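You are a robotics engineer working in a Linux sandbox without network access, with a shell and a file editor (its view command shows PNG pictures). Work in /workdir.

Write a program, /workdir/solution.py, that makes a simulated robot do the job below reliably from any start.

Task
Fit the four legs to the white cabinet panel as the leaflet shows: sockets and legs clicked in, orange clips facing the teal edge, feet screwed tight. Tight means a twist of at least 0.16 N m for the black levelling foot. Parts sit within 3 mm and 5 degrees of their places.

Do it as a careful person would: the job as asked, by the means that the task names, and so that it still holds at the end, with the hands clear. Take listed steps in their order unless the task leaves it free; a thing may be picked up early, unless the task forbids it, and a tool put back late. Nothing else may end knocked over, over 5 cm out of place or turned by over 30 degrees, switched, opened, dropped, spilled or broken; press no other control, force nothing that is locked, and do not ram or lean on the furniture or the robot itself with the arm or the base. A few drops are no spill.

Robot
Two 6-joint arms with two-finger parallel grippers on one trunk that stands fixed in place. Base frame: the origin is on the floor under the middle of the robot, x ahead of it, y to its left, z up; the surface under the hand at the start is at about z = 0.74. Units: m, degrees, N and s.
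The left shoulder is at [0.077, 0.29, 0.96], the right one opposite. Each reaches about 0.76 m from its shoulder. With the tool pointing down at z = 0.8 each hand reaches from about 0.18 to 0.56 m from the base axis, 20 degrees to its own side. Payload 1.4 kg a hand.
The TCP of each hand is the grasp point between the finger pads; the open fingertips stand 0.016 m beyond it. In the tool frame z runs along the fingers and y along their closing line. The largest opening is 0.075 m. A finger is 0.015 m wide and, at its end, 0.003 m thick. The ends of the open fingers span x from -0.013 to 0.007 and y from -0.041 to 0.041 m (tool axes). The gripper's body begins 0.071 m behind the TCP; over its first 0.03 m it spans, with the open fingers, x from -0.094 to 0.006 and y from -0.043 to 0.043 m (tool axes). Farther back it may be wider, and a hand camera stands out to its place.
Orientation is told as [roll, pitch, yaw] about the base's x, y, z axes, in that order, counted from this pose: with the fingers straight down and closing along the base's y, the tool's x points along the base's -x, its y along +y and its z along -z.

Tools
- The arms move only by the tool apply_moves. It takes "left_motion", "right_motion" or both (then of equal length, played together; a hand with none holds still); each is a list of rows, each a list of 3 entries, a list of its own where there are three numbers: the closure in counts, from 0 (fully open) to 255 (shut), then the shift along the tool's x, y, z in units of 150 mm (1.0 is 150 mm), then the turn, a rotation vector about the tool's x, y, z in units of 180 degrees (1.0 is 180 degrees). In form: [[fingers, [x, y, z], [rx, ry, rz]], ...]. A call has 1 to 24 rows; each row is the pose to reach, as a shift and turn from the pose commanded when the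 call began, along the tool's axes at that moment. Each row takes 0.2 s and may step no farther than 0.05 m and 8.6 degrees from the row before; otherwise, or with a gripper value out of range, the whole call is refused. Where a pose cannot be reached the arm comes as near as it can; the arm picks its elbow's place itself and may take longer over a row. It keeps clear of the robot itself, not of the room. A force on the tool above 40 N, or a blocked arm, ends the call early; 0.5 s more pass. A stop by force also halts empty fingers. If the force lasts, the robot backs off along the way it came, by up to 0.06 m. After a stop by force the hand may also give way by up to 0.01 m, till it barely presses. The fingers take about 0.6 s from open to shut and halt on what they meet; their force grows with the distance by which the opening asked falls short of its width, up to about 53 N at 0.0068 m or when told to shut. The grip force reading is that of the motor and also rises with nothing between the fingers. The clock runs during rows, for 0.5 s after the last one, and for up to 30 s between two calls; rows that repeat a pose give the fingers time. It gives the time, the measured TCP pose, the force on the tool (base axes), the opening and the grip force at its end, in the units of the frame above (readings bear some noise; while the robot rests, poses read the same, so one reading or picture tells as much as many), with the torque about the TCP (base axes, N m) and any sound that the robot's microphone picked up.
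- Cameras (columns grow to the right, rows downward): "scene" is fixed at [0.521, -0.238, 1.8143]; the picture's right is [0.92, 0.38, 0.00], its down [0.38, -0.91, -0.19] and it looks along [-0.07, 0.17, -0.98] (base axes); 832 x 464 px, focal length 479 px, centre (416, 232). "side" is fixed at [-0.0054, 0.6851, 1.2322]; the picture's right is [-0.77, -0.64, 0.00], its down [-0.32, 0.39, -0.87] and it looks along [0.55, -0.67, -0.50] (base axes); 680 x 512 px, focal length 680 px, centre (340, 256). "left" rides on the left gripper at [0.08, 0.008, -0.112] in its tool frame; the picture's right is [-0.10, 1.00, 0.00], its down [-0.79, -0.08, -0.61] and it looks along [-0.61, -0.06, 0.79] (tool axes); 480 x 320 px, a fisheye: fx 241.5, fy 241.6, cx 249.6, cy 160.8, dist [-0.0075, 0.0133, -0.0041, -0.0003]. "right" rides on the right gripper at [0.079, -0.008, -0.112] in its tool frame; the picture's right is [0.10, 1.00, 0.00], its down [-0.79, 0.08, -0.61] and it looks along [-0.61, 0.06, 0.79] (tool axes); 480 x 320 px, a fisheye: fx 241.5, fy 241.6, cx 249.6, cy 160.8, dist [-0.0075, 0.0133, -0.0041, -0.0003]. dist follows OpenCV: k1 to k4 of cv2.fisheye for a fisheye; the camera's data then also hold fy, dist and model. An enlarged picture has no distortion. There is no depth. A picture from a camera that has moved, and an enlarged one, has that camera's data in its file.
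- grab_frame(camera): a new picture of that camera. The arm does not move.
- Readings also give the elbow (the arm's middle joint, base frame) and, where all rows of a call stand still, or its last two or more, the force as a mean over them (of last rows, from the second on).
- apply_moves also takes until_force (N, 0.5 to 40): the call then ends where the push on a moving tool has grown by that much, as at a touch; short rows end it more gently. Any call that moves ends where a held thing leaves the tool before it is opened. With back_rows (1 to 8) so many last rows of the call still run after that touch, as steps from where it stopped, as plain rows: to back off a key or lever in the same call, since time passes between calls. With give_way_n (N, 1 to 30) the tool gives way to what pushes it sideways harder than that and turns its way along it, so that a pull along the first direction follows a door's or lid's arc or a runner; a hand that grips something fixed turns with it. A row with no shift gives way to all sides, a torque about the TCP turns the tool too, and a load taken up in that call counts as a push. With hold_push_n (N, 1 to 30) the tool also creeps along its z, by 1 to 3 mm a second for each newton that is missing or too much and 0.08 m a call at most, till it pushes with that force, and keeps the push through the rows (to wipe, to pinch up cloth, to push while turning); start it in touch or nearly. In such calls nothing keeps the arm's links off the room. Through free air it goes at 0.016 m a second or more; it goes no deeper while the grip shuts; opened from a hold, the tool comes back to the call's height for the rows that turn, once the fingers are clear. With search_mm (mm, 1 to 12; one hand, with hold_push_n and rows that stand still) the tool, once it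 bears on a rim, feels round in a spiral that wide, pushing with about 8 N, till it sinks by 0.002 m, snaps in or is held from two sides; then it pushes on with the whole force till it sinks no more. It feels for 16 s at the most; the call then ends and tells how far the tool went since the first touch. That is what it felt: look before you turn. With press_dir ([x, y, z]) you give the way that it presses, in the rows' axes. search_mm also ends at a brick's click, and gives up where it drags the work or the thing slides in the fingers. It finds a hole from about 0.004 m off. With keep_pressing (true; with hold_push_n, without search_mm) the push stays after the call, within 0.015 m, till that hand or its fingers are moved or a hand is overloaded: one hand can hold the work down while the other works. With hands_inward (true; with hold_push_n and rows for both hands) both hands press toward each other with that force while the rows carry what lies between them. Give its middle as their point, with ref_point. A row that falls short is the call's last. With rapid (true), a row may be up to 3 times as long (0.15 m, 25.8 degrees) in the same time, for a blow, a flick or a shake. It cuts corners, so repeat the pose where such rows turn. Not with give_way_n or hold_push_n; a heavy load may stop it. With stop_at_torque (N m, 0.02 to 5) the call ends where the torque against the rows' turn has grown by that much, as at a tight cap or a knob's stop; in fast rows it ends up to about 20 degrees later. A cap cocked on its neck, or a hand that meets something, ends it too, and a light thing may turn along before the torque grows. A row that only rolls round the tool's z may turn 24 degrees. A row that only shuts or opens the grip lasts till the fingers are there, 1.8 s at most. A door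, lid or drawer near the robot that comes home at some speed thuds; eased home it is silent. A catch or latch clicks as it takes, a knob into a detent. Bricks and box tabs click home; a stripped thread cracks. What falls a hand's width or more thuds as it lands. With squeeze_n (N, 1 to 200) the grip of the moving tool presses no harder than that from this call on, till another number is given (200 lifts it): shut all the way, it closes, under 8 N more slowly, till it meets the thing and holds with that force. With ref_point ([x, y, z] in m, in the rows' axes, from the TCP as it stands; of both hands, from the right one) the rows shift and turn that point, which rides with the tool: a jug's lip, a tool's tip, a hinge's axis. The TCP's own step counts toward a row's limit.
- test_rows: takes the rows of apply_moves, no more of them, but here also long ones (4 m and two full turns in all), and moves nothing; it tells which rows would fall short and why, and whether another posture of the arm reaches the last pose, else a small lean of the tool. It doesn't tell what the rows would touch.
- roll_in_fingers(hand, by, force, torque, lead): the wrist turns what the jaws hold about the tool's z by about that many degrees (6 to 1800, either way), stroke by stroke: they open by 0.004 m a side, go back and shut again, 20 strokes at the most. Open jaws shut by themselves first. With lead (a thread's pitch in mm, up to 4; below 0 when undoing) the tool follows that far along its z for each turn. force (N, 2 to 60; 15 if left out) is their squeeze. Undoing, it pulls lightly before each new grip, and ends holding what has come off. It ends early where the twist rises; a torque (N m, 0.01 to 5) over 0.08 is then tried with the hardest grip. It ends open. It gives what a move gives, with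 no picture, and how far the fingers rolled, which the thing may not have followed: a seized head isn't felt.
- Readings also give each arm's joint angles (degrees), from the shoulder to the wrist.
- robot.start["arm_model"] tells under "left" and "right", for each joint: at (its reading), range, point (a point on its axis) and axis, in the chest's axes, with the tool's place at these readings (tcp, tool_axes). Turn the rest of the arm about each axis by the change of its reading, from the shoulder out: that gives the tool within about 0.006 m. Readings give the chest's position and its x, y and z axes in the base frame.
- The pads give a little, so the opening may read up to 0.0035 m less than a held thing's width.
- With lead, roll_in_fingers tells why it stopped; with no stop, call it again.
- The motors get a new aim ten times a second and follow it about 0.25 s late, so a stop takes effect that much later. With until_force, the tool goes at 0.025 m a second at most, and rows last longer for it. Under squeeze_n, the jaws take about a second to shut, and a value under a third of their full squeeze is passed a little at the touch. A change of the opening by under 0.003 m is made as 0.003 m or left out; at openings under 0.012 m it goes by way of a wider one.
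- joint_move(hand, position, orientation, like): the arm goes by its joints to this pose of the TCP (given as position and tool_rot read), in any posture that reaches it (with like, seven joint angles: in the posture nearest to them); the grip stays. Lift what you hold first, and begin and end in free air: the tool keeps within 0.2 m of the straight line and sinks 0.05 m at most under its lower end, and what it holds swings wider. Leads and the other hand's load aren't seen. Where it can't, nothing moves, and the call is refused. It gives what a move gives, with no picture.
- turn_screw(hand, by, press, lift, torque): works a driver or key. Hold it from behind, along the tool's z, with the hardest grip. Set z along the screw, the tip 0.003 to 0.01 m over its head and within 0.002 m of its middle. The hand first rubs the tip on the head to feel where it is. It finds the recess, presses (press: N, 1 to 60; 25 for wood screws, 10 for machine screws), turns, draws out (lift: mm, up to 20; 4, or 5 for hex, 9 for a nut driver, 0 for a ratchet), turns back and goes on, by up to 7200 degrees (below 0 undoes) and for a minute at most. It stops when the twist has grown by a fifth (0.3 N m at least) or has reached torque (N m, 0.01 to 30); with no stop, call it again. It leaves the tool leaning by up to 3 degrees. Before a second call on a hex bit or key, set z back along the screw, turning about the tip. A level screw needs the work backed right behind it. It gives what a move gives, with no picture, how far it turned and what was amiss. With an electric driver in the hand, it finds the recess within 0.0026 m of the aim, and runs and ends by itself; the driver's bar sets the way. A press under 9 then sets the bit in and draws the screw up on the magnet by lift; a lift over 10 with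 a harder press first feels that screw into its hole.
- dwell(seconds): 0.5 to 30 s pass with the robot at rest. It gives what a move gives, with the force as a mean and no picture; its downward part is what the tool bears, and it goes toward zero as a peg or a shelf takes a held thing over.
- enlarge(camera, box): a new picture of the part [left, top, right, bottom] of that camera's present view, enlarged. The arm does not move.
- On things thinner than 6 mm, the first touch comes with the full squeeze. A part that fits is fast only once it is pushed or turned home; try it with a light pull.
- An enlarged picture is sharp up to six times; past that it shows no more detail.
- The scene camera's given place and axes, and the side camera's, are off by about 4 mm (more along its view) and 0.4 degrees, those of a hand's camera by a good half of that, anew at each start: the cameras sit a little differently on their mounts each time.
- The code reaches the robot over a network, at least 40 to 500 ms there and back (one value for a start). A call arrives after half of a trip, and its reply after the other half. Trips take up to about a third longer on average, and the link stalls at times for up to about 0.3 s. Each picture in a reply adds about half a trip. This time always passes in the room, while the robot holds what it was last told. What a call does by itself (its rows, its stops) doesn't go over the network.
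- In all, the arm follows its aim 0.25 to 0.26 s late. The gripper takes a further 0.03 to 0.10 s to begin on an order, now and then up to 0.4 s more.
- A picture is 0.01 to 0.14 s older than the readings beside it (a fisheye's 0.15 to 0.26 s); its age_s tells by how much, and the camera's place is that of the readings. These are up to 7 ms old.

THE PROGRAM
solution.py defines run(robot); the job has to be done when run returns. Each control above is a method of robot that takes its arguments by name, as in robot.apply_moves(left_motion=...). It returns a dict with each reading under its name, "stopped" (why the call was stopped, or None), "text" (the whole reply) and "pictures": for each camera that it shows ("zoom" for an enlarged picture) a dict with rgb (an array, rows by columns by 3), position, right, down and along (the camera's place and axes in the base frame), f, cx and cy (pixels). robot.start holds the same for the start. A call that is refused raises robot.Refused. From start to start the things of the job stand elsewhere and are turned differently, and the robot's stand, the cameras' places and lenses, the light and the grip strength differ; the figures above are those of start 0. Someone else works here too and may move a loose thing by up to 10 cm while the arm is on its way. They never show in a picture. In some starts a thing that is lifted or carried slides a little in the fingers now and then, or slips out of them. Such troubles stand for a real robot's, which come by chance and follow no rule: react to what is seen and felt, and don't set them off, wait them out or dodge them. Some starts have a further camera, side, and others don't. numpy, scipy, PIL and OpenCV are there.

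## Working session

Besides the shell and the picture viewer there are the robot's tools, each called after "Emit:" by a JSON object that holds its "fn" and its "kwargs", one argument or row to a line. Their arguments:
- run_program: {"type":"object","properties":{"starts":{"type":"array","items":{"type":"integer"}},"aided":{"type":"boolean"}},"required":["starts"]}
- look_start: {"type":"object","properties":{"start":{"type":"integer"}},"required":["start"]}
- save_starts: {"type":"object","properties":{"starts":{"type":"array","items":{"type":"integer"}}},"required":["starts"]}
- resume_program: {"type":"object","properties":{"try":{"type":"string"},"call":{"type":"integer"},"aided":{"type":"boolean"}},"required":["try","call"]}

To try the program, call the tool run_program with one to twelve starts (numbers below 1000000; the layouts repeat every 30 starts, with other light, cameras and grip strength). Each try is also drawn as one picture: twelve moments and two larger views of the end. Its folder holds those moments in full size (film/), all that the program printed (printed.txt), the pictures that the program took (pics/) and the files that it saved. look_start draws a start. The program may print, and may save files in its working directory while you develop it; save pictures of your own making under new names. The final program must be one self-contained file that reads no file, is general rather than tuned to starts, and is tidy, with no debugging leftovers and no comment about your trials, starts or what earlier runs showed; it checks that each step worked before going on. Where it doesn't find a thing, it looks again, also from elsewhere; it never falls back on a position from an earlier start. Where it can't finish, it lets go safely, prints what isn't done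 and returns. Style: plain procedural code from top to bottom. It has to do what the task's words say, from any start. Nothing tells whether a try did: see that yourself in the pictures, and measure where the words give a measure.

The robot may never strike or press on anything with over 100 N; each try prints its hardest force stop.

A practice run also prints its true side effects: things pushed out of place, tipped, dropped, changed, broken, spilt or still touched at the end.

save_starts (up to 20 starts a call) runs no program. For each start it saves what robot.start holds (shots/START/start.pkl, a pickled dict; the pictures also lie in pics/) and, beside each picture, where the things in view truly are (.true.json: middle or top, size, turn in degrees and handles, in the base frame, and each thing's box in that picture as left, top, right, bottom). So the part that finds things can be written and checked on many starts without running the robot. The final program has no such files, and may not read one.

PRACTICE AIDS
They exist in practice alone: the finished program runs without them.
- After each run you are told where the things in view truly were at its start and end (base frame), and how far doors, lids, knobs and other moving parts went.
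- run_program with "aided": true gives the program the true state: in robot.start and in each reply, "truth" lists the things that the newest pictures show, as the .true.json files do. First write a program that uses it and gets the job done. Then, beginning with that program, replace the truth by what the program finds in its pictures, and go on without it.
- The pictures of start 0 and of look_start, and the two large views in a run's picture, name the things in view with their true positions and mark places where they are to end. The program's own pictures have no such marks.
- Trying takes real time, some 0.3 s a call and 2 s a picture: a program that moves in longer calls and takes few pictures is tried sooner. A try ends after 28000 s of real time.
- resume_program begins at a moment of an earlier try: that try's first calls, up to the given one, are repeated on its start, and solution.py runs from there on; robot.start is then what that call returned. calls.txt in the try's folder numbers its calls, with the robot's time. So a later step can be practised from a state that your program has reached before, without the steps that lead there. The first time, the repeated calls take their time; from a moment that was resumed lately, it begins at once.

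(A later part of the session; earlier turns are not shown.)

```bash
cd /workdir && ls && cat mk.sh && wc -l src/*.py && ls runs | tail -8
```

```text
c329.pkl
dev_base.py
e1.py
e10.py
e2.py
e3.py
e4.py
e5.py
e6.py
e7.py
e8.py
e9.py
ed.py
errmodel.py
exp.py
exp1.py
exp2.py
exp_a.py
kin_test.py
lagan.py
lg.sh
lib0.py
mk.sh
mk_layouts.py
mk_layouts2.py
o.png
o1.txt
o2.png
o2.txt
offl.py
p1.py
p2.py
p3.py
pics
plansim.py
pnp0.py
probe.py
rs.py
rs2.py
runs
sc1.py
sheet.py
shots
solution.py
solution_067.py
solution_068.py
solution_071.py
solution_079.py
src
src_033
src_037
src_044
src_052
src_058
src_062
src_067
src_068
src_071
src_079
start0
t1.py
t10.py
t11.py
t12.py
t13.py
t14.py
t15.py
t16.py
t17.py
t18.py
t19.py
t2.py
t20.py
t21.py
t22.py
t23.py
t24.py
t25.py
t26.py
t27.py
t28.py
t3.py
t30.py
t31.py
t32.py
t33.py
t34.py
t35.py
t36.py
t37.py
t38.py
t39.py
t4.py
t40.py
t41.py
t42.py
t43.py
t44.py
t45.py
t46.py
t47.py
t48.py
t49.py
t5.py
t50.py
t51.py
t52.py
t53.py
t54.py
t55.py
t56.py
t57.py
t58.py
t59.py
t6.py
t60.py
t61.py
t62.py
t63.py
t64.py
t65.pkl
t65.py
t66.py
t67.py
t7.py
t70.py
t71.py
t72.py
t73.py
t74.py
t75.py
t76.py
t77.py
t78.py
t79.py
t79_0.txt
t79_1.txt
t8.py
t80.py
t81.py
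t82.pkl
t82.py
t83.pkl
t83.py
t84.py
t85.pkl
t85.py
t86.py
t87.py
t87_0.txt
t87_1.txt
t88.py
t89.pkl
t89.py
t9.py
t90.py
t91.py
t92.py
t93.py
t94.py
t95.py
truth.py
v
x_260.py
x_261.py
x_settle.py
x_shallow.py
x_upturn.py
x_wrist.py
#!/bin/bash
# mk.sh [python lines]: dev build;  mk.sh final: plain build
cd /workdir
if [ "$1" = final ]; then cat src/[a-y]_*.py > solution.py; else cat src/[a-z]_*.py > solution.py; echo "$1" >> solution.py; fi
python -c "import ast;ast.parse(open('solution.py').read())" && wc -l solution.py
   346 src/a_core.py
   122 src/b_shapes.py
   423 src/c_vision.py
   446 src/d_plan.py
   877 src/e_job.py
   182 src/z_dev.py
  2396 total
079_start331
080_start326
080_start329
081_start326
082_start326
083_start326
084_start326
085_start329
```

```bash
cd /workdir && cat src/c_vision.py
```

```text
# ---------------------------------------------------------------- fitting shapes to pictures

def tones(view, kind):
    """Three images: one that is higher on this kind of thing than around it, the brightness, and their scale."""
    key = kind if kind in ("panel", "clip") else "grey"
    if key not in view:
        rgb = cv2.GaussianBlur(view["rgb"], (0, 0), 0.6)
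        mix = {"panel": (0.3, 0, 0.7), "clip": (1.6, -2.4, 0), "grey": (-2.5, 0, 1.6)}[key]
        view[key] = rgb @ np.float32(mix), rgb.sum(2), cv2.blur(rgb.mean(2), (7, 7)) + 25
    return view[key]


def hide(view, things):
    """Leave out of later fits the parts of the picture that these things cover."""
    covered = [project(view, 1.04 * points - 0.04 * points.mean(0)) for points in map(outline, things)
               if carry(inverse(view["pose"]), points.mean(0))[2] > 0.05]
    mask = np.zeros(view["rgb"].shape[:2], np.uint8)
    for pixels in view["hidden"] + covered:
        cv2.fillConvexPoly(mask, cv2.convexHull(np.clip(pixels, -3000, 3000).astype(np.int32)), 1)
    view["open"] = 1 - cv2.dilate(mask, np.ones((5, 5))).astype(np.float32)
    view["open"][[0, 1, -2, -1]] = view["open"][:, [0, 1, -2, -1]] = 0


def pixel_size(view, point):
    return length(point - view["pose"][:3, 3]) / view["f"]


def visible_edges(view, kind, pose, spacing):
    """Edge points in view, their pixels, the normals there (outward on the outline) and which are outline."""
    eye = carry(inverse(pose), view["pose"][:3, 3])
    points, ways = map(np.concatenate, edges(kind, eye, spacing))
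    rays = unit(points - eye)
    across = np.cross(rays, ways)
    keep, across = length(across) > 0.2, unit(across)
    outer = np.ones(len(points), bool)
    if kind != "panel":
        def free(offset):
            return np.isinf(first_hit(kind, eye, unit(points + offset * across - eye)))
        near = 3.5 * pixel_size(view, pose[:3, 3])
        ahead, behind = free(0.0001), free(-0.0002)
        outer = ahead != behind
        keep &= (first_hit(kind, eye, rays) > length(points - eye) - 0.0005) & (outer | ~(free(near) | free(-near)))
        across[behind] *= -1
        on_panel = inverse(JOB["panel"]["pose"]) @ pose
        blocked = first_hit("panel", carry(on_panel, eye), rays @ on_panel[:3, :3].T)
        keep &= (blocked < 0) | (blocked > length(points - eye) - 0.01)
    world = carry(pose, points[keep])
    pixels = project(view, world)
    normals = unit(project(view, carry(pose, (points + 1e-4 * ways)[keep])) - pixels)[:, ::-1] * (1, -1)
    outward = project(view, carry(pose, (points + 1e-4 * across)[keep])) - pixels
    normals *= np.sign((normals * outward).sum(1))[:, None]
    shown = carry(inverse(view["pose"]), world)[:, 2] > 0.03
    return world[shown], pixels[shown], normals[shown], outer[keep][shown]


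def edge_steps(view, kind, pixels, normals, outer, half):
    """The step in tone across each edge point, at several places of each.

    A grey part may be lighter or darker than what lies behind it, unless that is known to be the table.
    """
    tone, light = (sample(image, pixels - half * normals[:, None]) - sample(image, pixels + half * normals[:, None])
                   for image in tones(view, kind)[:2])
    if kind not in ("panel", "clip"):
        plain = on_table(on_ray(view, pixels.mean(1), TABLE), 0.004) & view.get("plain", True)
        tone = np.where(plain[:, None], tone, np.hypot(tone, 0.25 * light))
    return np.where(outer[:, None], tone, np.abs(light)) * sample(view["open"], pixels)


def rough_match(view, kind, pose, reach):
    """Slide a thing level within reach to where the picture bears it out best. Returns the pose and its merit."""
    _, pixels, normals, outer = visible_edges(view, kind, pose, 0.005)
    if len(pixels) < 8:
        return pose, 0.0
    step = max(0.002, reach / 17)
    grid = np.arange(-reach, reach + 1e-6, step)
    slides = np.stack(np.meshgrid(grid, grid, [0.0]), -1).reshape(-1, 3)
    centre = middle(kind, pose)
    moved = pixels[:, None] + project(view, centre + slides) - project(view, centre)
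    steps = edge_steps(view, kind, moved, normals, outer, max(0.8 * step / pixel_size(view, centre), 1.3))
    merits = (np.clip(steps / sample(tones(view, kind)[2], moved) / 0.35, -0.3, 1) - 0.3).sum(0)
    return shift(*slides[merits.argmax()]) @ pose, merits.max()


def fit(view, kind, pose, spread, reaches, axes=np.eye(3)):
    """Refine a pose on the picture's edges, searching ever nearer (reaches, in m).

    The spread tells how far it may be off in shift and turn, along these axes. Returns the pose, the
    share of the visible outline that was found, how many points that outline has, and a merit.
    """
    centre = middle(kind, pose)
    size, frame = pixel_size(view, centre), shift(*centre)
    frame[:3, :3] = axes
    start, change, prior = inverse(frame) @ pose, np.zeros(6), np.diag(1 / np.square(spread))
    result = {"kind": kind, "pose": pose, "share": 0.0, "outline": 0, "merit": -99.0}
    for reach in reaches:
        reach = max(reach / size, 2.0)
        points, pixels, normals, outer = visible_edges(view, kind, pose, 0.004 if kind == "panel" else 0.002)
        if len(points) < 8:
            return result
        offsets = np.arange(-np.ceil(reach), np.ceil(reach) + 0.1, 0.5)
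        places = pixels[:, None] + offsets[:, None] * normals[:, None]
        steps = np.maximum(edge_steps(view, kind, places, normals, outer, 1.0), 0)
        best = (np.sqrt(steps) * np.exp(-0.5 * (offsets / reach) ** 2)).argmax(1)
        around = np.clip(best[:, None] + np.arange(-3, 4), 0, len(offsets) - 1)
        peaks = np.take_along_axis(steps, around, 1)
        strength = peaks.max(1) / sample(tones(view, kind)[2], pixels[:, None])[:, 0]
        peaks = np.maximum(peaks - 0.5 * peaks.max(1, keepdims=True), 0) + 1e-9
        misses = (peaks * offsets[around]).sum(1) / peaks.sum(1)
        shown = sample(view["open"], pixels[:, None])[:, 0] > 0.99
        trust = np.clip(strength / 0.12 - 0.5, 0, 1) * np.where(outer, 1, 0.3) * shown
        slopes = np.stack([((project(view, points + 1e-5 * axis) - pixels) * normals).sum(1) / 1e-5
                           for axis in axes.T], 1)
        slopes = np.hstack([slopes, np.cross(carry(inverse(frame), points) - change[:3], slopes)])
        step = np.zeros(6)
        for scale in (reach, reach / 2, reach / 3, reach / 4):
            weights = trust / (scale**2 + (misses - slopes @ step) ** 2)
            information = slopes.T * weights @ slopes / 3
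            step = np.linalg.solve(information + prior, slopes.T * weights @ misses / 3 - prior @ change)
        change = change + step
        pose = frame @ pose_of(change) @ start
        found = trust * (np.abs(misses - slopes @ step) < max(0.0007 / size, 1.4))
    count = max((outer & shown).sum(), 1)
    merit = found[outer].sum() - 0.5 * count + (found / 0.3 - 0.45)[~outer & shown].sum() * 0.5
    return {"kind": kind, "pose": pose, "share": found[outer].sum() / count, "outline": count, "merit": merit}


# ---------------------------------------------------------------- finding things

def support(point):
    """The height of what lies under a point: the panel, a rack or the table."""
    for thing in JOB["fixtures"] + [JOB["panel"]]:
        local = carry(inverse(thing["pose"]), point) * (1, 1, 0)
        if thing["kind"] in ("panel", "rack") and distance(thing["kind"], local) <= 0:
            return thing["pose"][2, 3], thing["kind"]
    return TABLE, "table"


def resting(kind, point, tilt, azimuth):
    """The pose of a part that rests at that tilt with its middle over the point."""
    pose = spin("z", azimuth) @ spin("y", tilt * DEG) @ shift(z=-HEIGHT[kind] / 2)
    height, under = support(point)
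    sunk = 0.012 if (kind, tilt, under) == ("socket", 0, "rack") else 0
    return shift(point[0], point[1], height - sunk - carry(pose, hull_points(kind))[:, 2].min()) @ pose


def on_ray(view, pixels, z):
    """The points at height z that show at these pixels."""
    rays = np.insert((pixels - view["centre"]) / view["f"], 2, 1, -1) @ view["pose"][:3, :3].T
    return view["pose"][:3, 3] + rays * (z - view["pose"][2, 3]) / np.minimum(rays[..., 2:], -1e-3)


def end_for_end(leg):
    return leg @ shift(z=HEIGHT["leg"]) @ spin("y", np.pi)


def ridges(view, leg):
    """How plainly the ridges of a thread show at the top of a leg with this pose."""
    eye = carry(inverse(leg), view["pose"][:3, 3])
    around, z = np.meshgrid(np.arctan2(eye[1], eye[0]) + np.linspace(-0.8, 0.8, 7), np.linspace(0.069, 0.097, 57),
                            indexing="ij")
    pixels = project(view, carry(leg, np.stack([0.0155 * np.cos(around), 0.0155 * np.sin(around), z], -1)))
    shades = np.diff(np.log(sample(tones(view, "leg")[1], pixels) + 30)) * sample(view["open"], pixels)[:, 1:]
    return np.abs(shades @ (np.hanning(56) * np.exp(2j * np.pi * z[0, 1:] / PITCH))).mean()


def thread_up(view, leg, guesses):
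    """Turn a leg's pose so that its top is the threaded end. A guess is overruled only by plain ridges."""
    alike = [guess[:3, 2] @ leg[:3, 2] for guess in guesses if abs(guess[:3, 2] @ leg[:3, 2]) > 0.7]
    leg = end_for_end(leg) if sum(alike) < 0 else leg
    bar = 3 * ridges(view, leg) + 0.1 if alike else ridges(view, leg)
    return end_for_end(leg) if ridges(view, end_for_end(leg)) > bar else leg


def best_fit(view, kind, point, reach, guesses, tilts):
    """The best fit of a part of this kind near the point, lying at one of these tilts or posed as guessed."""
    trials = []
    for tilt in tilts:
        turns = 24 if kind == "clip" else 1 if tilt % 180 == 0 else 18 if kind == "leg" else 12
        for azimuth in np.arange(turns) * (np.pi if kind == "leg" else 2 * np.pi) / turns:
            height = middle(kind, resting(kind, point, tilt, azimuth))[2]
            pose = resting(kind, on_ray(view, project(view, point), height), tilt, azimuth)
            trials.append((*rough_match(view, kind, pose, reach), tilt))
    trials.sort(key=lambda trial: -trial[1])
    ranked = [trial[2] for trial in trials]
    spread = (0.005, 0.005, 0.0015, 0.06, 0.06, 0.2) if tilts == RESTS[kind] else (0.005, 0.005, 0.004, 0.2, 0.2, 0.2)
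    reaches = (0.004, 0.003, 0.002, 0.001, 0.001)
    parts = [fit(view, kind, rough_match(view, kind, pose, share * reach)[0], spread, reaches)
             for pose in guesses for share in (0, 0.3, 1)]
    for rank, (pose, _, tilt) in enumerate(trials):
        if rank < 2 or ranked.index(tilt) == rank and rank < 16:
            parts.append(fit(view, kind, pose, spread, reaches))
            parts[-1]["merit"] -= 18 * (tilt == 180)
    part = max(parts, key=lambda part: part["merit"])
    if "on_camera" in view and part["share"] < 0.9 and tilt_of(part["pose"]) < 160:
        # An edge near by, such as the table's, may have caught the fit, so try again from just beside it.
        centre = shift(*middle(kind, part["pose"]))
        jogs = shift(*circle(0.003, 0, 6).T)[:, None] @ centre @ spin("z", np.array([-3, 0, 3]) * DEG) @ inverse(centre)
        parts = [fit(view, kind, jog @ part["pose"], spread, reaches[2:]) for jog in jogs.reshape(-1, 4, 4)]
    return max(parts + [part], key=lambda part: part["merit"])


def turned_like(kind, pose, other):
    """A part's pose with its middle where it is, but turned as the other pose."""
    return shift(*middle(kind, pose) - middle(kind, other)) @ other


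def match(view, kind, point, reach, guesses=()):
    """Find a part of this kind near the point. A hand's camera also finds one in deep shade, or one that leans."""
    part = best_fit(view, kind, point, reach, guesses, RESTS[kind])
    for other, tilts in ((dict(view, plain=False), RESTS[kind]), (view, LEANS[kind])):
        if "on_camera" in view and part["share"] < 0.8:
            trial = best_fit(other, kind, point, reach, guesses, tilts)
            agrees = length(outline(trial).mean(0) - outline(part).mean(0)) < 0.004
            if trial["merit"] > max(part["merit"] + 10, 30) and trial["share"] > (0.7 if agrees else 0.88):
                part = trial
    if kind == "foot" and tilt_of(part["pose"]) < 9:
        upright = turned_like(kind, part["pose"], np.eye(4))
        part["pose"] = fit(view, kind, upright, (0.005, 0.005, 0.0015, 0.003, 0.003, 0.2), (0.002, 0.001))["pose"]
    if kind == "leg":
        part["pose"] = thread_up(view, part["pose"], guesses)
    return part


def blobs(view, mask, smallest, largest):
    """Points on the table where the mask is thickest, within these radii."""
    depth = cv2.distanceTransform(mask.astype(np.uint8), cv2.DIST_L2, 5)
    points = []
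    while len(points) < 60:
        row, column = np.unravel_index(depth.argmax(), depth.shape)
        point = on_ray(view, np.array([column, row]) + 0.5, TABLE + 0.018)
        radius = depth[row, column]
        if radius < max(smallest / pixel_size(view, point), 2):
            break
        if radius * pixel_size(view, point) < largest:
            points.append(point)
        cv2.circle(depth, (int(column), int(row)), int(1.6 * radius) + 1, 0, -1)
    return points


def is_seen(part):
    return part["share"] > 0.55 and part["share"] * part["outline"] > 45


def filling(view, mask, part):
    """How much of a part's inside the mask takes up."""
    centre = middle(part["kind"], part["pose"])
    points = centre + np.multiply.outer((0.3, 0.5, 0.7), carry(part["pose"], hull_points(part["kind"])) - centre)
    shown = sample(view["open"], project(view, points))
    return (sample(mask.astype(np.float32), project(view, points)) * shown).sum() / max(shown.sum(), 1)


def covers(thing, point):
    """Whether a point lies in a thing, or among the props behind the leaflet."""
    kind, local = thing["kind"], carry(inverse(thing["pose"]), point)
    if kind == "leaflet":
        return local[2] < 0.006 and abs(local[1]) < 0.24
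    return distance(kind, local) < 0.006 or kind in RESTS and length(local - HEIGHT[kind] / 2 * UP) < 0.025


def count_of(kind, place):
    return sum(part["kind"] == kind for part in JOB[place])


def parts_in(view, known):
    """The loose parts in a picture, beside the things known already."""
    hide(view, known)
    red, green, blue = cv2.split(np.log(cv2.GaussianBlur(view["rgb"], (0, 0), 1.2) + 10))
    pixels = np.stack(np.meshgrid(*map(np.arange, red.shape[::-1])), -1)
    table = on_table(on_ray(view, pixels, TABLE + 0.018), -0.005) & (view["open"] > 0)
    if table.sum() < 2000:
        return []
    wood = np.percentile((red - blue)[table], 65)
    is_wood = table & (np.abs(red - blue - wood) < 0.1)
    darkness = np.median(red[is_wood]) - red
    grey = (wood - red + blue + 0.25 * np.clip(darkness - 0.5, 0, 1) > 0.28) & (darkness > -0.1) & (green - red < 0.2)
    orange = (table & (red - green > np.median((red - green)[is_wood]) + 0.26)).astype(np.uint8)
    for contour in cv2.findContours(orange, cv2.RETR_EXTERNAL, cv2.CHAIN_APPROX_SIMPLE)[0]:
        cv2.fillConvexPoly(orange, cv2.convexHull(contour), 1)
    found = []
    for kinds, mask, smallest in ((("clip",), orange > 0, 0.008), (("socket", "foot", "leg"), grey, 0.012)):
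        kinds = [kind for kind in kinds if count_of(kind, "fitted") < NEEDED[kind]]
        for point in blobs(view, mask & table, smallest, 0.036) if kinds else ():
            if any(covers(part, point) for part in found):
                continue
            part = max((match(view, kind, point, 0.034 if kind == "leg" else 0.014) for kind in kinds),
                       key=lambda part: part["merit"])
            point = middle(part["kind"], part["pose"])
            is_new = on_table(point, -0.02) and not any(covers(other, point) for other in found + known)
            if is_new and is_seen(part) and part["share"] * filling(view, mask, part) > 0.42:
                found.append(part)
    return found


def find_board(view, likeness, corners, xs, ys, turns):
    """Where a flat thing with these corners stands out most among the places given: contrast and pose."""
    points, ways = map(np.concatenate, lines([(corners[k - 1], corners[k]) for k in range(4)], 0.03))
    inward = corners.mean(0) - points
    inward = 0.008 * unit(inward - ways * (inward * ways).sum(1, keepdims=True))
    x, y = (grid.ravel() for grid in np.meshgrid(xs, ys))
    best = (-1.0, None)
    for turn in turns * DEG:
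        poses = shift(x, y) @ spin("z", turn)
        inner, outer = (project(view, carry(poses, points + side * inward)) for side in (1, -1))
        steps = np.clip(sample(likeness, inner) - sample(likeness, outer), -0.2, 0.4) * within(view, outer)
        if steps.mean(1).max() > best[0]:
            best = steps.mean(1).max(), poses[steps.mean(1).argmax()]
    return best


def top_corners(kind):
    return box_corners(BOXES[kind][0])[[1, 3, 7, 5]]


def find_panel(view):
    """Find the white panel anywhere before the robot, or else where it last lay, and which edge is the teal one."""
    xs, ys, white = np.arange(0.25, 0.75, 0.008), np.arange(-0.3, 0.3, 0.008), np.log(tones(view, "panel")[0] + 25)
    wood = np.percentile(sample(white, project(view, np.stack(np.meshgrid(xs, ys, TABLE), -1)[:, :, 0])), 35)
    anywhere = find_board(view, np.maximum(white, wood), top_corners("panel") + PANEL_TOP * UP, xs, ys,
                          np.arange(0, 180, 4))[1]
    label = np.stack(np.meshgrid(np.linspace(0.095, 0.125, 9), np.linspace(-0.04, 0.04, 15), 0.0), -1)[:, :, 0]
    last = JOB["panel"]["pose"]
    for pose in (shift(z=PANEL_TOP) @ anywhere, last):
        teal = [np.diff(np.log(sample(view["rgb"], project(view, carry(pose, label * (side, 1, 1)))) + 10))[..., 0]
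                for side in (1, -1)]
        tealer = np.mean(teal[0] - teal[1])
        move_panel(pose @ spin("z", np.pi * (tealer < 0)))
        hide(view, JOB["fitted"])
        panel = fit(view, "panel", JOB["panel"]["pose"], (0.01, 0.01, 0.01, 0.003, 0.003, 0.1),
                    (0.012, 0.008, 0.005, 0.003, 0.002, 0.001))
        if panel["share"] > 0.7 and abs(tealer) > 0.05:
            move_panel(panel["pose"])
            return
    move_panel(last)
    raise Setback("the panel is not to be seen")


def move_panel(pose):
    """Take this as the panel's pose, set level, with all that is fitted to it."""
    pose = shift(pose[0, 3], pose[1, 3], PANEL_TOP) @ spin("z", heading(pose))
    change = pose @ inverse(JOB["panel"]["pose"])
    for thing in JOB["fitted"] + [JOB["panel"]]:
        thing["pose"] = change @ thing["pose"]


def find_table(view):
    """The x of the table's front edge and the y of its left and right edges; it is darker beyond them."""
    x, y = JOB["panel"]["pose"][:2, 3]
    xs, ys = np.arange(x + 0.2, 0.12, -0.002), np.arange(y - 0.52, y + 0.52, 0.002)
    pixels = project(view, np.stack(np.meshgrid(xs, ys, TABLE, indexing="ij"), -1)[:, :, 0])
    green = np.ma.array(np.log(sample(view["rgb"], pixels)[..., 1] + 10), mask=sample(view["open"], pixels) < 0.99)

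    def drops(image):
        steps = np.ma.sort(image[:, :-9] - np.ma.maximum(image[:, 3:-6], image[:, 9:]), 0)
        usual = steps[steps.count(0) * 7 // 10, np.arange(steps.shape[1])].filled(0)
        return np.pad(np.clip(usual, 0, 0.3) * (steps.count(0) > 40), (1, 8))

    span = round(TABLE_WIDTH / 0.002)
    right = np.argmax(drops(green[:200])[span:] + drops(green[:200, ::-1])[::-1][:-span])
    fronts = drops(green[:, right:right + span].T) * (xs < x - 0.13)
    return xs[np.argmax(np.append(fronts[:-1] > 0.14, True))], ys[right + span], ys[right]


def on_table(point, inset):
    front, left, right = JOB["table"]
    return (point[..., 0] > front + inset) & (point[..., 0] < 0.9) & (
        point[..., 1] < left - inset) & (point[..., 1] > right + inset)


def find_fixtures(view):
    """The racks, the leaflet, the table and the cabinet along its right edge."""
    x, y = JOB["panel"]["pose"][:2, 3]
    fixtures = []
    red, green, blue = cv2.split(np.log(cv2.GaussianBlur(view["rgb"], (0, 0), 1.5) + 10))
    for side in (-1, 1):
        contrast, pose = find_board(view, green - blue, top_corners("rack") + (TABLE + 0.016) * UP,
                                    x + np.arange(-0.2, 0.2, 0.005), y + side * np.arange(0.14, 0.36, 0.005),
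                                    np.arange(0, 180, 4))
        if contrast > 0.2:
            fixtures.append({"kind": "rack", "pose": shift(z=TABLE + 0.016) @ pose})
    lean = shift(z=TABLE) @ spin("y", -60 * DEG)
    paper = cv2.morphologyEx(blue - red + 0.3 * blue, cv2.MORPH_CLOSE, np.ones((5, 5)))
    contrast, pose = find_board(view, paper, carry(lean, top_corners("leaflet")), x + np.arange(0.12, 0.42, 0.006),
                                y + np.arange(-0.25, 0.25, 0.008), np.arange(-24, 25, 2))
    fixtures.append({"kind": "leaflet", "pose": pose @ lean})
    hide(view, fixtures + [JOB["panel"]])
    JOB["table"] = find_table(view)
    return fixtures + [{"kind": "table", "pose": shift(z=TABLE)},
                       {"kind": "cabinet", "pose": shift(0, JOB["table"][2], TABLE)}]


def find_trunk(view):
    """The robot's own trunk as the scene camera has it, which is off by as much as all else that it sees."""
    hide(view, [])
    beam = fit(dict(view, plain=False), "beam", np.eye(4), (0.008, 0.008, 1e-4, 1e-4, 1e-4, 0.004),
               (0.016, 0.012, 0.008, 0.005, 0.003))
    return [dict(thing, pose=beam["pose"] @ thing["pose"]) for thing in BODY]


def sharp_scene(whole):
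    """The scene camera's picture, pieced together from enlarged ones where the work lies."""
    size = np.array(whole["rgb"].shape[1::-1])
    zoom = min((whole["pose"][2, 3] - TABLE) / whole["f"] / 0.001, 6)
    view = {"rgb": cv2.resize(whole["rgb"], None, fx=zoom, fy=zoom), "pose": whole["pose"], "f": whole["f"] * zoom,
            "centre": whole["centre"] * zoom, "hidden": []}
    points = np.stack(np.meshgrid(np.arange(0.1, 0.9, 0.02), np.arange(-0.7, 0.7, 0.02), TABLE), -1).reshape(-1, 3)
    pixels = project(whole, points[on_table(points, -0.06)])
    pixels, tile = pixels[within(whole, pixels)], size / zoom
    low, high = pixels.min(0), pixels.max(0)
    starts = [np.linspace(first, max(last - span, first), int((last - first) / span) + 1)
              for first, last, span in zip(low, high, tile)]
    for corner in np.stack(np.meshgrid(*starts), -1).reshape(-1, 2):
        if ((pixels > corner) & (pixels < corner + tile)).all(1).any():
            paste(view, scene_view([*corner, *np.minimum(corner + tile, size)]))
    return view


def paste(view, piece):
    scale = view["f"] / piece["f"]
    offset = view["centre"] - 0.5 - scale * (piece["centre"] - 0.5)
    cv2.warpAffine(piece["rgb"], np.c_[scale * np.eye(2), offset], view["rgb"].shape[1::-1], view["rgb"],
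                   borderMode=cv2.BORDER_TRANSPARENT)
```

```bash
cd /workdir && cat src/e_job.py | head -450
```

```text
# ---------------------------------------------------------------- moving about

PARK = {"left": np.array([80, -10, 105, 80, 0, 0]) * DEG, "right": np.array([-80, -10, 105, 80, 0, 0]) * DEG}


def apart(first, second):
    """The distance and the angle between two poses."""
    change = vector_of((inverse(first) @ second).reshape(-1, 4, 4)).reshape(np.shape(second)[:-2] + (6,))
    return length(change[..., :3]), length(change[..., 3:])


def follow_route(hand, goal, gap, margin):
    arm = ARM[hand]
    arm["haven"] = None
    if not arm["held"] and gap < gap_of(hand):
        set_fingers(hand, gap)
    for share in (1, 0.6, 0.3):
        way = route(hand, read_angles(hand), goal, gap_of(hand), arm["held"], margin * share)
        if way:
            move(hand, way, share * (0.7 if arm["held"] else 1), rest=2)
            return
    raise Setback(f"no clear way for the {hand} arm")


def park(hand):
    if np.abs(read_angles(hand) - PARK[hand]).max() > 0.1:
        follow_route(hand, PARK[hand], FULL_GAP, 0.04)
        joint_move(hand, PARK[hand])


def come_to_rest(hand):
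    for _ in range(5):
        before = read_pose(hand)
        ask("dwell", seconds=0.5)
        if apart(before, read_pose(hand))[0] < 0.001:
            return


def travel(hand, tool, gap=0.0, margin=0.025):
    """Go round all that is in the way to this pose, with the other arm parked; an empty hand opens to the gap."""
    park(HANDS[hand == "left"])
    follow_route(hand, motor_angles(hand, tool), gap, margin)
    ARM[hand]["haven"] = tool
    come_to_rest(hand)
    if ARM[hand]["held"]:
        check_grip(hand)
    else:
        set_fingers(hand, gap)


def straight(start, goal):
    """Poses along a straight line, without its start."""
    change = vector_of(inverse(start) @ goal)
    count = int(max(length(change[:3]) / 0.012, length(change[3:]) / (4 * DEG))) + 1
    return np.array([start @ pose_of(change * share) for share in np.arange(1, count + 1) / count])


def eased(start, waypoints):
    """The same way in joint space, in small steps that begin and end gently, so that the soft arm does not swing."""
    points = np.vstack([start, waypoints])
    along = np.append(0, np.cumsum(np.abs(np.diff(points, axis=0)).max(1) + 1e-9))
    count = max(int(along[-1] / (1.8 * DEG)) + 1, len(waypoints), 4)
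    stops = along[-1] * (1 - np.cos(np.linspace(0, np.pi, count + 1)[1:])) / 2
    return np.stack([np.interp(stops, along, angles) for angles in points.T], 1)


def nudge(hand, tool):
    """Go straight to a pose near by, aiming past it by the joints' friction. Returns how far off the tool ends."""
    q, wanted = read_angles(hand), motor_angles(hand, straight(tool_pose(hand), tool))
    if slack(wanted).min() < -2 * DEG:
        raise Setback(f"the {hand} arm does not reach there")
    lag = np.clip(ARM[hand]["aim"] - q, -1.2 * DEG, 1.2 * DEG)
    lead = np.clip(lag + 3 * (wanted - q), np.minimum(lag, -FRICTION), np.maximum(lag, FRICTION))
    move(hand, eased(ARM[hand]["aim"], wanted + lead), rest=1)
    return tool_pose(hand)[:3, 3] - tool[:3, 3]


def steer(hand, tool, tolerance=0.01):
    """Go straight to a pose near by, and correct till the tool is that near, or in the end almost."""
    for allowance in (0, 0, 0, 0.001, 0.002, 0.003, 0.005, 0.006):
        if length(nudge(hand, tool)) < tolerance + allowance:
            return
    raise Setback(f"the {hand} hand is held up")


def comes_free(hand, tool):
    """Draw the held part step by step to this pose of the tool. If it is caught, set it back and return False."""
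    start = tool_pose(hand)
    for goal in straight(start, tool):
        if all(length(nudge(hand, goal)) > 0.009 for _ in range(3)):
            nudge(hand, start)
            relax(hand)
            return False
    return True


def pushing(hand, tool, forces, point=(0, 0, 0)):
    """Motor angles that keep the tool in this pose while the downward push of that point runs through these values."""
    steps = np.concatenate([np.linspace(low, high, int(abs(high - low) / 3) + 2)[1:]
                            for low, high in zip(forces, forces[1:])])
    return np.array([motor_angles(hand, tool, -force * UP, point) for force in steps])


def relax(hand):
    """Take the push off the tool where it is."""
    drive(hand, [read_angles(hand)], pace=0.7, rest=1)


def check_grip(hand):
    if gap_of(hand) < 0.01:
        held, ARM[hand]["held"] = ARM[hand]["held"], None
        raise Setback(f"the {held['kind']} is not in the fingers")


def sits_well(hand, like):
    """Whether the fingers are as far apart as on a well gripped part of that kind."""
    return -0.005 < gap_of(hand) - WIDTH[like] < 0.002


def let_go(hand):
    like, ARM[hand]["held"] = ARM[hand]["held"]["like"], None
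    set_fingers(hand, min(max(OPENING[like], gap_of(hand) + 0.008), FULL_GAP))


# ---------------------------------------------------------------- looking

MARKS = np.concatenate([top_corners("panel"), HOLES])


def screens():
    """The things behind which loose parts cannot be made out."""
    return JOB["fitted"] + [thing for thing in JOB["fixtures"] if thing["kind"] in ("leaflet", "beam")]


def survey():
    """Look at the whole table from above, with both arms parked."""
    for hand in HANDS:
        park(hand)
    whole = scene_view()
    find_panel(whole)
    JOB["fixtures"] = find_fixtures(whole)
    view = sharp_scene(whole)
    hide(view, JOB["fitted"])
    panel = fit(view, "panel", JOB["panel"]["pose"], (0.005, 0.005, 0.01, 0.003, 0.003, 0.05),
                (0.003, 0.002, 0.001, 0.001))["pose"]
    if not JOB["scene_lift"]:
        JOB["scene_lift"] = PANEL_TOP - panel[2, 3]
        view["pose"] = shift(z=JOB["scene_lift"]) @ view["pose"]
    move_panel(panel)
    JOB["fixtures"] += find_trunk(view)
    JOB["scene_eye"] = view["pose"][:3, 3]
    hidden = [part for part in JOB["loose"] if part.get("hidden")]
    JOB["loose"] = hidden + parts_in(view, screens() + hidden)


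def viewpoints(hand, points, count):
    """Tool poses, as unlike each other as can be, from which the hand's camera takes in these points."""
    chance, trials = JOB["chance"], 12000
    centre = np.maximum(points.mean(0), (0.27, -1, 0))
    places = centre + chance.uniform((-0.2, -0.35, 0.17), (0.08, 0.35, 0.27), (trials, 3))
    tools = shift(*places.T) @ pointing(chance.uniform(-np.pi, np.pi, trials), chance.uniform(-35, 55, trials) * DEG)
    pixels = fisheye_pixels(hand, tools, points)
    tools = tools[((pixels > (85, 20)) & (pixels < (415, 230))).all((1, 2)) & (places[:, 0] > 0.27)]
    tools = tools[slack(motor_angles(hand, tools)) > 8 * DEG]
    q = motor_angles(hand, tools)
    room = clearances(hand, q, hand_balls(0), obstacles())[0]
    free = clearances(hand, q, hand_balls(0), [])[0]
    roomy = (room >= np.minimum(free, 0.05)).all(1) & (free.min(1) > 0.02)
    tools, q = tools[roomy], q[roomy]
    if not len(q):
        return tools
    chosen = [np.argmin(length(q - np.median(q, 0)))]
    while len(chosen) < count:
        chosen.append(np.argmax(length(q[:, None] - q[chosen]).min(1)))
    return tools[chosen]


def solve_errors(hand, sights):
    """Find the arm's errors that best explain how the panel was seen. Returns each sight's miss, in rad."""
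    q, on_camera, seen = map(np.array, zip(*sights))

    def misses(shares):
        errors = shares * ERROR_SPREAD
        cameras = true_links(hand, q, errors)[:, 6] @ ARM[hand]["camera"] @ pose_of(errors[18:]) @ on_camera
        return np.append((unit(carry(inverse(cameras) @ JOB["panel"]["pose"], MARKS)) - seen) / 0.002, shares)

    result = least_squares(misses, ARM[hand]["errors"] / ERROR_SPREAD, loss="soft_l1", f_scale=2)
    ARM[hand]["errors"] = result.x * ERROR_SPREAD
    return 0.002 * np.sqrt((result.fun[:-len(ERROR_SPREAD)].reshape(len(q), -1) ** 2).mean(1))


def calibrate(hand):
    """Look at the panel from many sides, to learn how the arm differs from its readings."""
    sights, misses = [], []
    ARM[hand]["errors"] = np.zeros(len(ERROR_SPREAD))
    corners = carry(JOB["panel"]["pose"], top_corners("panel"))
    for q in motor_angles(hand, viewpoints(hand, corners, 10)):
        travel(hand, true_links(hand, q)[6], margin=0.05)
        view, pose = hand_view(hand, corners, 25), JOB["panel"]["pose"]
        hide(view, [])
        if len(sights) < 3:
            pose = rough_match(view, "panel", pose, 0.07)[0]
        panel = fit(view, "panel", pose, (0.02, 0.02, 0.02, 0.08, 0.08, 0.08),
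                    (0.03, 0.03, 0.02, 0.015, 0.01, 0.006, 0.004, 0.002, 0.001, 0.001))
        if panel["share"] > 0.7:
            rays = unit(carry(inverse(view["pose"]) @ panel["pose"], MARKS))
            sights.append((read_angles(hand), view["on_camera"], rays))
            misses = solve_errors(hand, sights)
    sights = [sight for sight, miss in zip(sights, misses) if miss < 0.004]
    if len(sights) < 8 or solve_errors(hand, sights).max() > 0.004:
        raise Setback(f"the {hand} hand's pictures of the panel do not agree")
    ARM[hand]["known"] = True


def look_at(hand, part):
    """Find a loose part anew with the hand's camera. On the panel, its glossy sides mirror the white and show less."""
    kind, centre = part["kind"], middle(part["kind"], part["pose"])
    view = hand_view(hand, outline(part), 30)
    hide(view, [other for other in JOB["loose"] + JOB["fitted"] if other is not part])
    seen = match(view, kind, centre, 0.014, [part["pose"]])
    faint = support(centre)[1] == "panel" and seen["share"] > 0.4 and seen["outline"] > 100
    if not is_seen(seen) and not faint and (seen["share"] < 0.7 or seen["outline"] < 25):
        JOB["misses"].append(centre)
        part["hidden"] = False
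        raise Setback(f"the {kind} is not where it was")
    part["pose"] = seen["pose"]


def held_part(hand):
    held = ARM[hand]["held"]
    return {"kind": held["kind"], "pose": tool_pose(hand) @ held["grip"]}


def view_in_hand(hand, points):
    view = hand_view(hand, points, 25)
    view["plain"] = False
    hide(view, [])
    return view


def look_in_hand(hand):
    """See how the part sits in the fingers, where it can slide and swing but not move sideways."""
    part, tool = held_part(hand), tool_pose(hand)
    kind, grip = part["kind"], ARM[hand]["held"]["grip"]
    spread = np.array([0.004, 0.001, 0.004, 0.02, 0.04, 0.1 if kind == "clip" else 0.02])
    slides = shift([0, -0.007, 0.007, 0, 0], 0, [0, 0, 0, -0.007, 0.007])[:, None]

    def fits(view, guesses):
        return [fit(view, kind, guess, spread, (0.004, 0.003, 0.002, 0.002, 0.001, 0.001), tool[:3, :3])
                for guess in guesses.reshape(-1, 4, 4)]

    def likelihood(trial):
        slid = length(middle(kind, trial["pose"]) - middle(kind, part["pose"]))
        evidence = trial["merit"] / 40 if kind == "leg" else trial["share"]
        return evidence - apart(part["pose"], trial["pose"])[1] / (60 * DEG) - slid / 0.2

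    view = view_in_hand(hand, outline(part))
    seen = max(fits(view, tool @ slides @ spin("y", np.arange(-24, 25, 6) * DEG) @ grip), key=likelihood)
    if kind == "leg" and seen["share"] < 0.95:
        # A leg that slips swings down and may hang from its very end.
        swings = tool @ slides[:, None] @ spin("y", np.arange(0, 360, 10) * DEG) @ shift(z=[[-0.09], [-0.105]])
        wide = view_in_hand(hand, swings[0, 0, :, :3, 3])
        swung = max(fits(wide, swings), key=lambda trial: trial["merit"])
        if swung["share"] > 0.8 and swung["merit"] > max(seen["merit"], fits(wide, seen["pose"])[0]["merit"]) + 12:
            view, seen = wide, swung
    if seen["share"] > 0.55 and seen["outline"] > 25:
        pose, spread = seen["pose"], spread * (1, 1, 1, 1, 2.5, 1)
        if kind == "foot" and apart(part["pose"], pose)[1] < 7 * DEG:
            # The wide rim hides the rest of a foot, so that a slight swing cannot be told from none.
            pose, spread[3:] = turned_like(kind, pose, part["pose"]), 0.003
        seen = fit(view, kind, pose, spread, (0.002, 0.001, 0.001), tool[:3, :3])
        ARM[hand]["held"]["grip"] = inverse(tool) @ seen["pose"]


def stack_at(hole):
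    return [part for part in JOB["fitted"] if part["hole"] == hole]


def look_at_panel(hand, hole):
    """A picture of a hole and what stands in it, and how far the panel is off as this arm sees it from here.

    Where the hand hides the edges round the hole, a wider picture is taken.
    """
    panel = JOB["panel"]["pose"]
    for radius in (0.09, 0.22):
        marks = np.vstack([circle(radius, 0, 8), 0.13 * UP * bool(stack_at(hole))])
        view = hand_view(hand, carry(panel, HOLES[hole] + marks))
        view["plain"] = False
        if ARM[hand]["held"]:
            view["hidden"].append(project(view, outline(held_part(hand))))
        hide(view, JOB["loose"] + JOB["fitted"])
        seen = fit(view, "panel", panel, (0.005, 0.005, 0.002, 0.015, 0.015, 0.03),
                   (0.01, 0.007, 0.005, 0.003, 0.002, 0.001))
        if seen["outline"] > 20:
            break
    if (1 - seen["share"]) * seen["outline"] > 4 + 0.2 * seen["outline"]:
        raise Setback("the panel is not where it was")
    return view, seen["pose"] @ inverse(panel)


def see_fitted(view, part, poses, spread):
    """The best fit of a fitted part from these guesses. One that is missing before it is fast is struck off."""
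    hide(view, [other for other in JOB["loose"] + JOB["fitted"]
                if other.get("hole") != part["hole"] or other["kind"] != part["kind"] and top_of(other) > top_of(part)])
    seen = max((fit(view, part["kind"], pose, spread, (0.006, 0.004, 0.003, 0.002, 0.001, 0.001)) for pose in poses),
               key=lambda trial: trial["merit"])
    aside = carry(inverse(poses[0]), middle(part["kind"], seen["pose"]))[:2]
    if seen["outline"] > (45 if part["fast"] else 20) and seen["share"] < 0.55 or length(aside) > 0.007:
        part["doubts"] += 1
        if part["doubts"] > 1 and not part["fast"]:
            JOB["fitted"] = [other for other in JOB["fitted"] if other is not part]
        raise Setback(f"the {part['kind']} does not stand in its place")
    return seen


def top_of(part):
    return SEAT[part["kind"]] + HEIGHT[part["kind"]]


def look_at_hole(hand, hole):
    """How far the panel is off as this arm sees it from here, and how far the hole or the top of what stands in it."""
    view, change = look_at_panel(hand, hole)
    point = carry(JOB["panel"]["pose"], HOLES[hole])
    found = carry(change, point)
    if stack_at(hole):
        part = max(stack_at(hole), key=top_of)
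        spread = (0.001, 0.001, 0.001, 0.02, 0.02, 0.01) if part["fast"] else (0.002, 0.002, 0.006, 0.05, 0.05, 0.01)
        seen = see_fitted(view, part, [change @ part["pose"]], spread)["pose"]
        point, found = (carry(pose, HEIGHT[part["kind"]] * UP) for pose in (part["pose"], seen))
    return change, shift(*found) @ spin("z", heading(change)) @ shift(*-point)


def look_at_clip(hand, clip):
    """See which way a fitted clip faces. Returns whether it showed well enough."""
    view, change = look_at_panel(hand, clip["hole"])
    guesses = change @ clip["pose"] @ spin("z", np.arange(0, 360, 12) * DEG)
    seen = see_fitted(view, clip, guesses, (0.001, 0.001, 0.003, 0.02, 0.02, 0.2))
    if seen["outline"] < 60 or seen["share"] < 0.7:
        return False
    clip["pose"] = clip["pose"] @ spin("z", heading(inverse(guesses[0]) @ seen["pose"]))
    return True


def look_over(points, hands=HANDS):
    """Take a hand to where its camera best sees these points. Returns which hand, or None."""
    options = []
    for hand in hands:
        for tool in viewpoints(hand, points, 16):
            eye = carry(tool, ARM[hand]["camera"][:3, 3])
            options.append((in_sight(eye, points).mean() - length(eye - points.mean(0)), hand, tool))
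    if not options:
        return None
    _, hand, tool = max(options, key=lambda option: option[0])
    travel(hand, tool, margin=0.04)
    return hand


def search(kind):
    """Look over the table with the hands' cameras, first where the scene camera is blind, till such a part is found."""
    patch = np.stack(np.meshgrid(*[np.linspace(-0.08, 0.08, 5)] * 2, 0.0), -1).reshape(-1, 3)
    points = np.stack(np.meshgrid(np.arange(0.15, 0.81, 0.02), np.arange(-0.6, 0.6, 0.02), TABLE + 0.02), -1)
    points = points.reshape(-1, 3)[on_table(points.reshape(-1, 3), 0.01)]
    points = points[[not any(covers(thing, point) for thing in obstacles()) for point in points]]
    blind = ~in_sight(JOB["scene_eye"], points - (0.02, 0, 0)) | ~in_sight(JOB["scene_eye"], points + (0.02, 0, 0))
    needs = 1.0 + 5 * blind + JOB["chance"].uniform(0, JOB["setbacks"], len(points))
    near = np.abs(points[:, None] - points).max(-1) < 0.085
    while needs.sum() > 30:
        index = np.argmax(near @ needs)
        needs[near[index]] = 0
        hand = look_over(points[near[index]])
        if hand:
            view = hand_view(hand, points[index] + 1.5 * patch)
            found = [dict(part, hidden=True) for part in parts_in(view, screens() + JOB["loose"])
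                     if part["kind"] == kind and part["share"] > 0.78]
            JOB["loose"] += found
            if found:
                return


# ---------------------------------------------------------------- handling loose parts

def approach(hand, part, tool, gap):
    """Go to this pose near a loose part and find the part anew; if it is hidden from there, look on the way."""
    points = outline(part)
    hidden = in_sight(carry(tool, ARM[hand]["camera"][:3, 3]), points + 0.012 * UP).mean() < 0.6
    if hidden and look_over(points, [hand]):
        look_at(hand, part)
    travel(hand, tool, gap)
    if not hidden:
        look_at(hand, part)


def squared_up(grip):
    """A part's pose in the tool frame once the closing fingers have laid its axis midway between them."""
    x, y, z = grip[:3, 2]
    grip = (spin("x", np.arcsin(y) * np.sign(z)) if abs(z) > 0.7 else spin("z", -np.arcsin(y) * np.sign(x))) @ grip
    return shift(y=-grip[1, 3]) @ grip


def pick(hand, part, tools, costs):
    """Take the part with the best of these grips, as seen from close by. Returns whether one of them fits."""
    kind, like, looked = part["kind"], gripped_as(part["kind"], tools), False
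    for _ in range(4):
        turns = apart(tool_pose(hand), part["pose"] @ tools)[1]
        cost, index = best_of(picking_costs(hand, part, tools, costs) + 8 * looked * np.minimum(turns, 0.5))
        if np.isinf(cost):
            return False
        tool = part["pose"] @ tools[index]
        if looked and turns[index] < 15 * DEG:
            break
        approach(hand, part, tool @ shift(z=-HOVER), OPENING[like])
        looked = True
    else:
        raise Setback(f"the {kind} does not lie still")
    JOB["misses"].append(middle(kind, part["pose"]))
    if apart(tool_pose(hand), tool @ shift(z=-HOVER))[1] > 3 * DEG:
        steer(hand, tool @ shift(z=-HOVER), 0.005)
    if kind == "clip":
        tool = shift(z=-0.002) @ tool
    steer(hand, tool @ shift(z=-0.02), 0.002)
    steer(hand, tool, 0.0015)
    if kind == "leg" and length(tools[index][:2, 3]) > 0.009 and abs(part["pose"][2, 2]) < 0.5:
        # Fingertips that close above a lying leg's axis flip it away, so they are set right down on the table.
        lean_on(hand, tool, 3)
    grip = inverse(tool_pose(hand)) @ part["pose"]
    set_fingers(hand, 0)
    if not sits_well(hand, like):
        set_fingers(hand, FULL_GAP if gap_of(hand) > WIDTH[like] else OPENING[like])
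        steer(hand, tool @ shift(z=-HOVER), 0.01)
        raise Setback(f"the fingers missed the {kind}")
    JOB["misses"].pop()
    ARM[hand]["held"] = {"kind": kind, "like": like, "grip": squared_up(grip), "from": part["pose"]}
    JOB["loose"] = [other for other in JOB["loose"] if other is not part]
    for way in way_out(kind):
        steer(hand, raised(tool, *way), 0.008)
    check_grip(hand)
    return True


def put_down(hand, wished=()):
    """Put the held part down as wished, or else where the hand has room, if need be from just above that place."""
    held = ARM[hand]["held"]
    kind = held["kind"]
    spots = [*wished, *(spot["pose"] for spot in free_spots({"kind": kind, "pose": held["from"]}))]
    if not any(covers(thing, held["from"][:3, 3]) for thing in JOB["fitted"]):
        spots.append(held["from"])
    turns = spin("z", np.arange(0, 1 if kind == "clip" else 360, 5) * DEG)
    rounds = [(0, 0.5 + 0.3 * JOB["setbacks"])] * (not wished) + [(above, np.inf) for above in (0, 0.005, 0.012, 0.025)]
```

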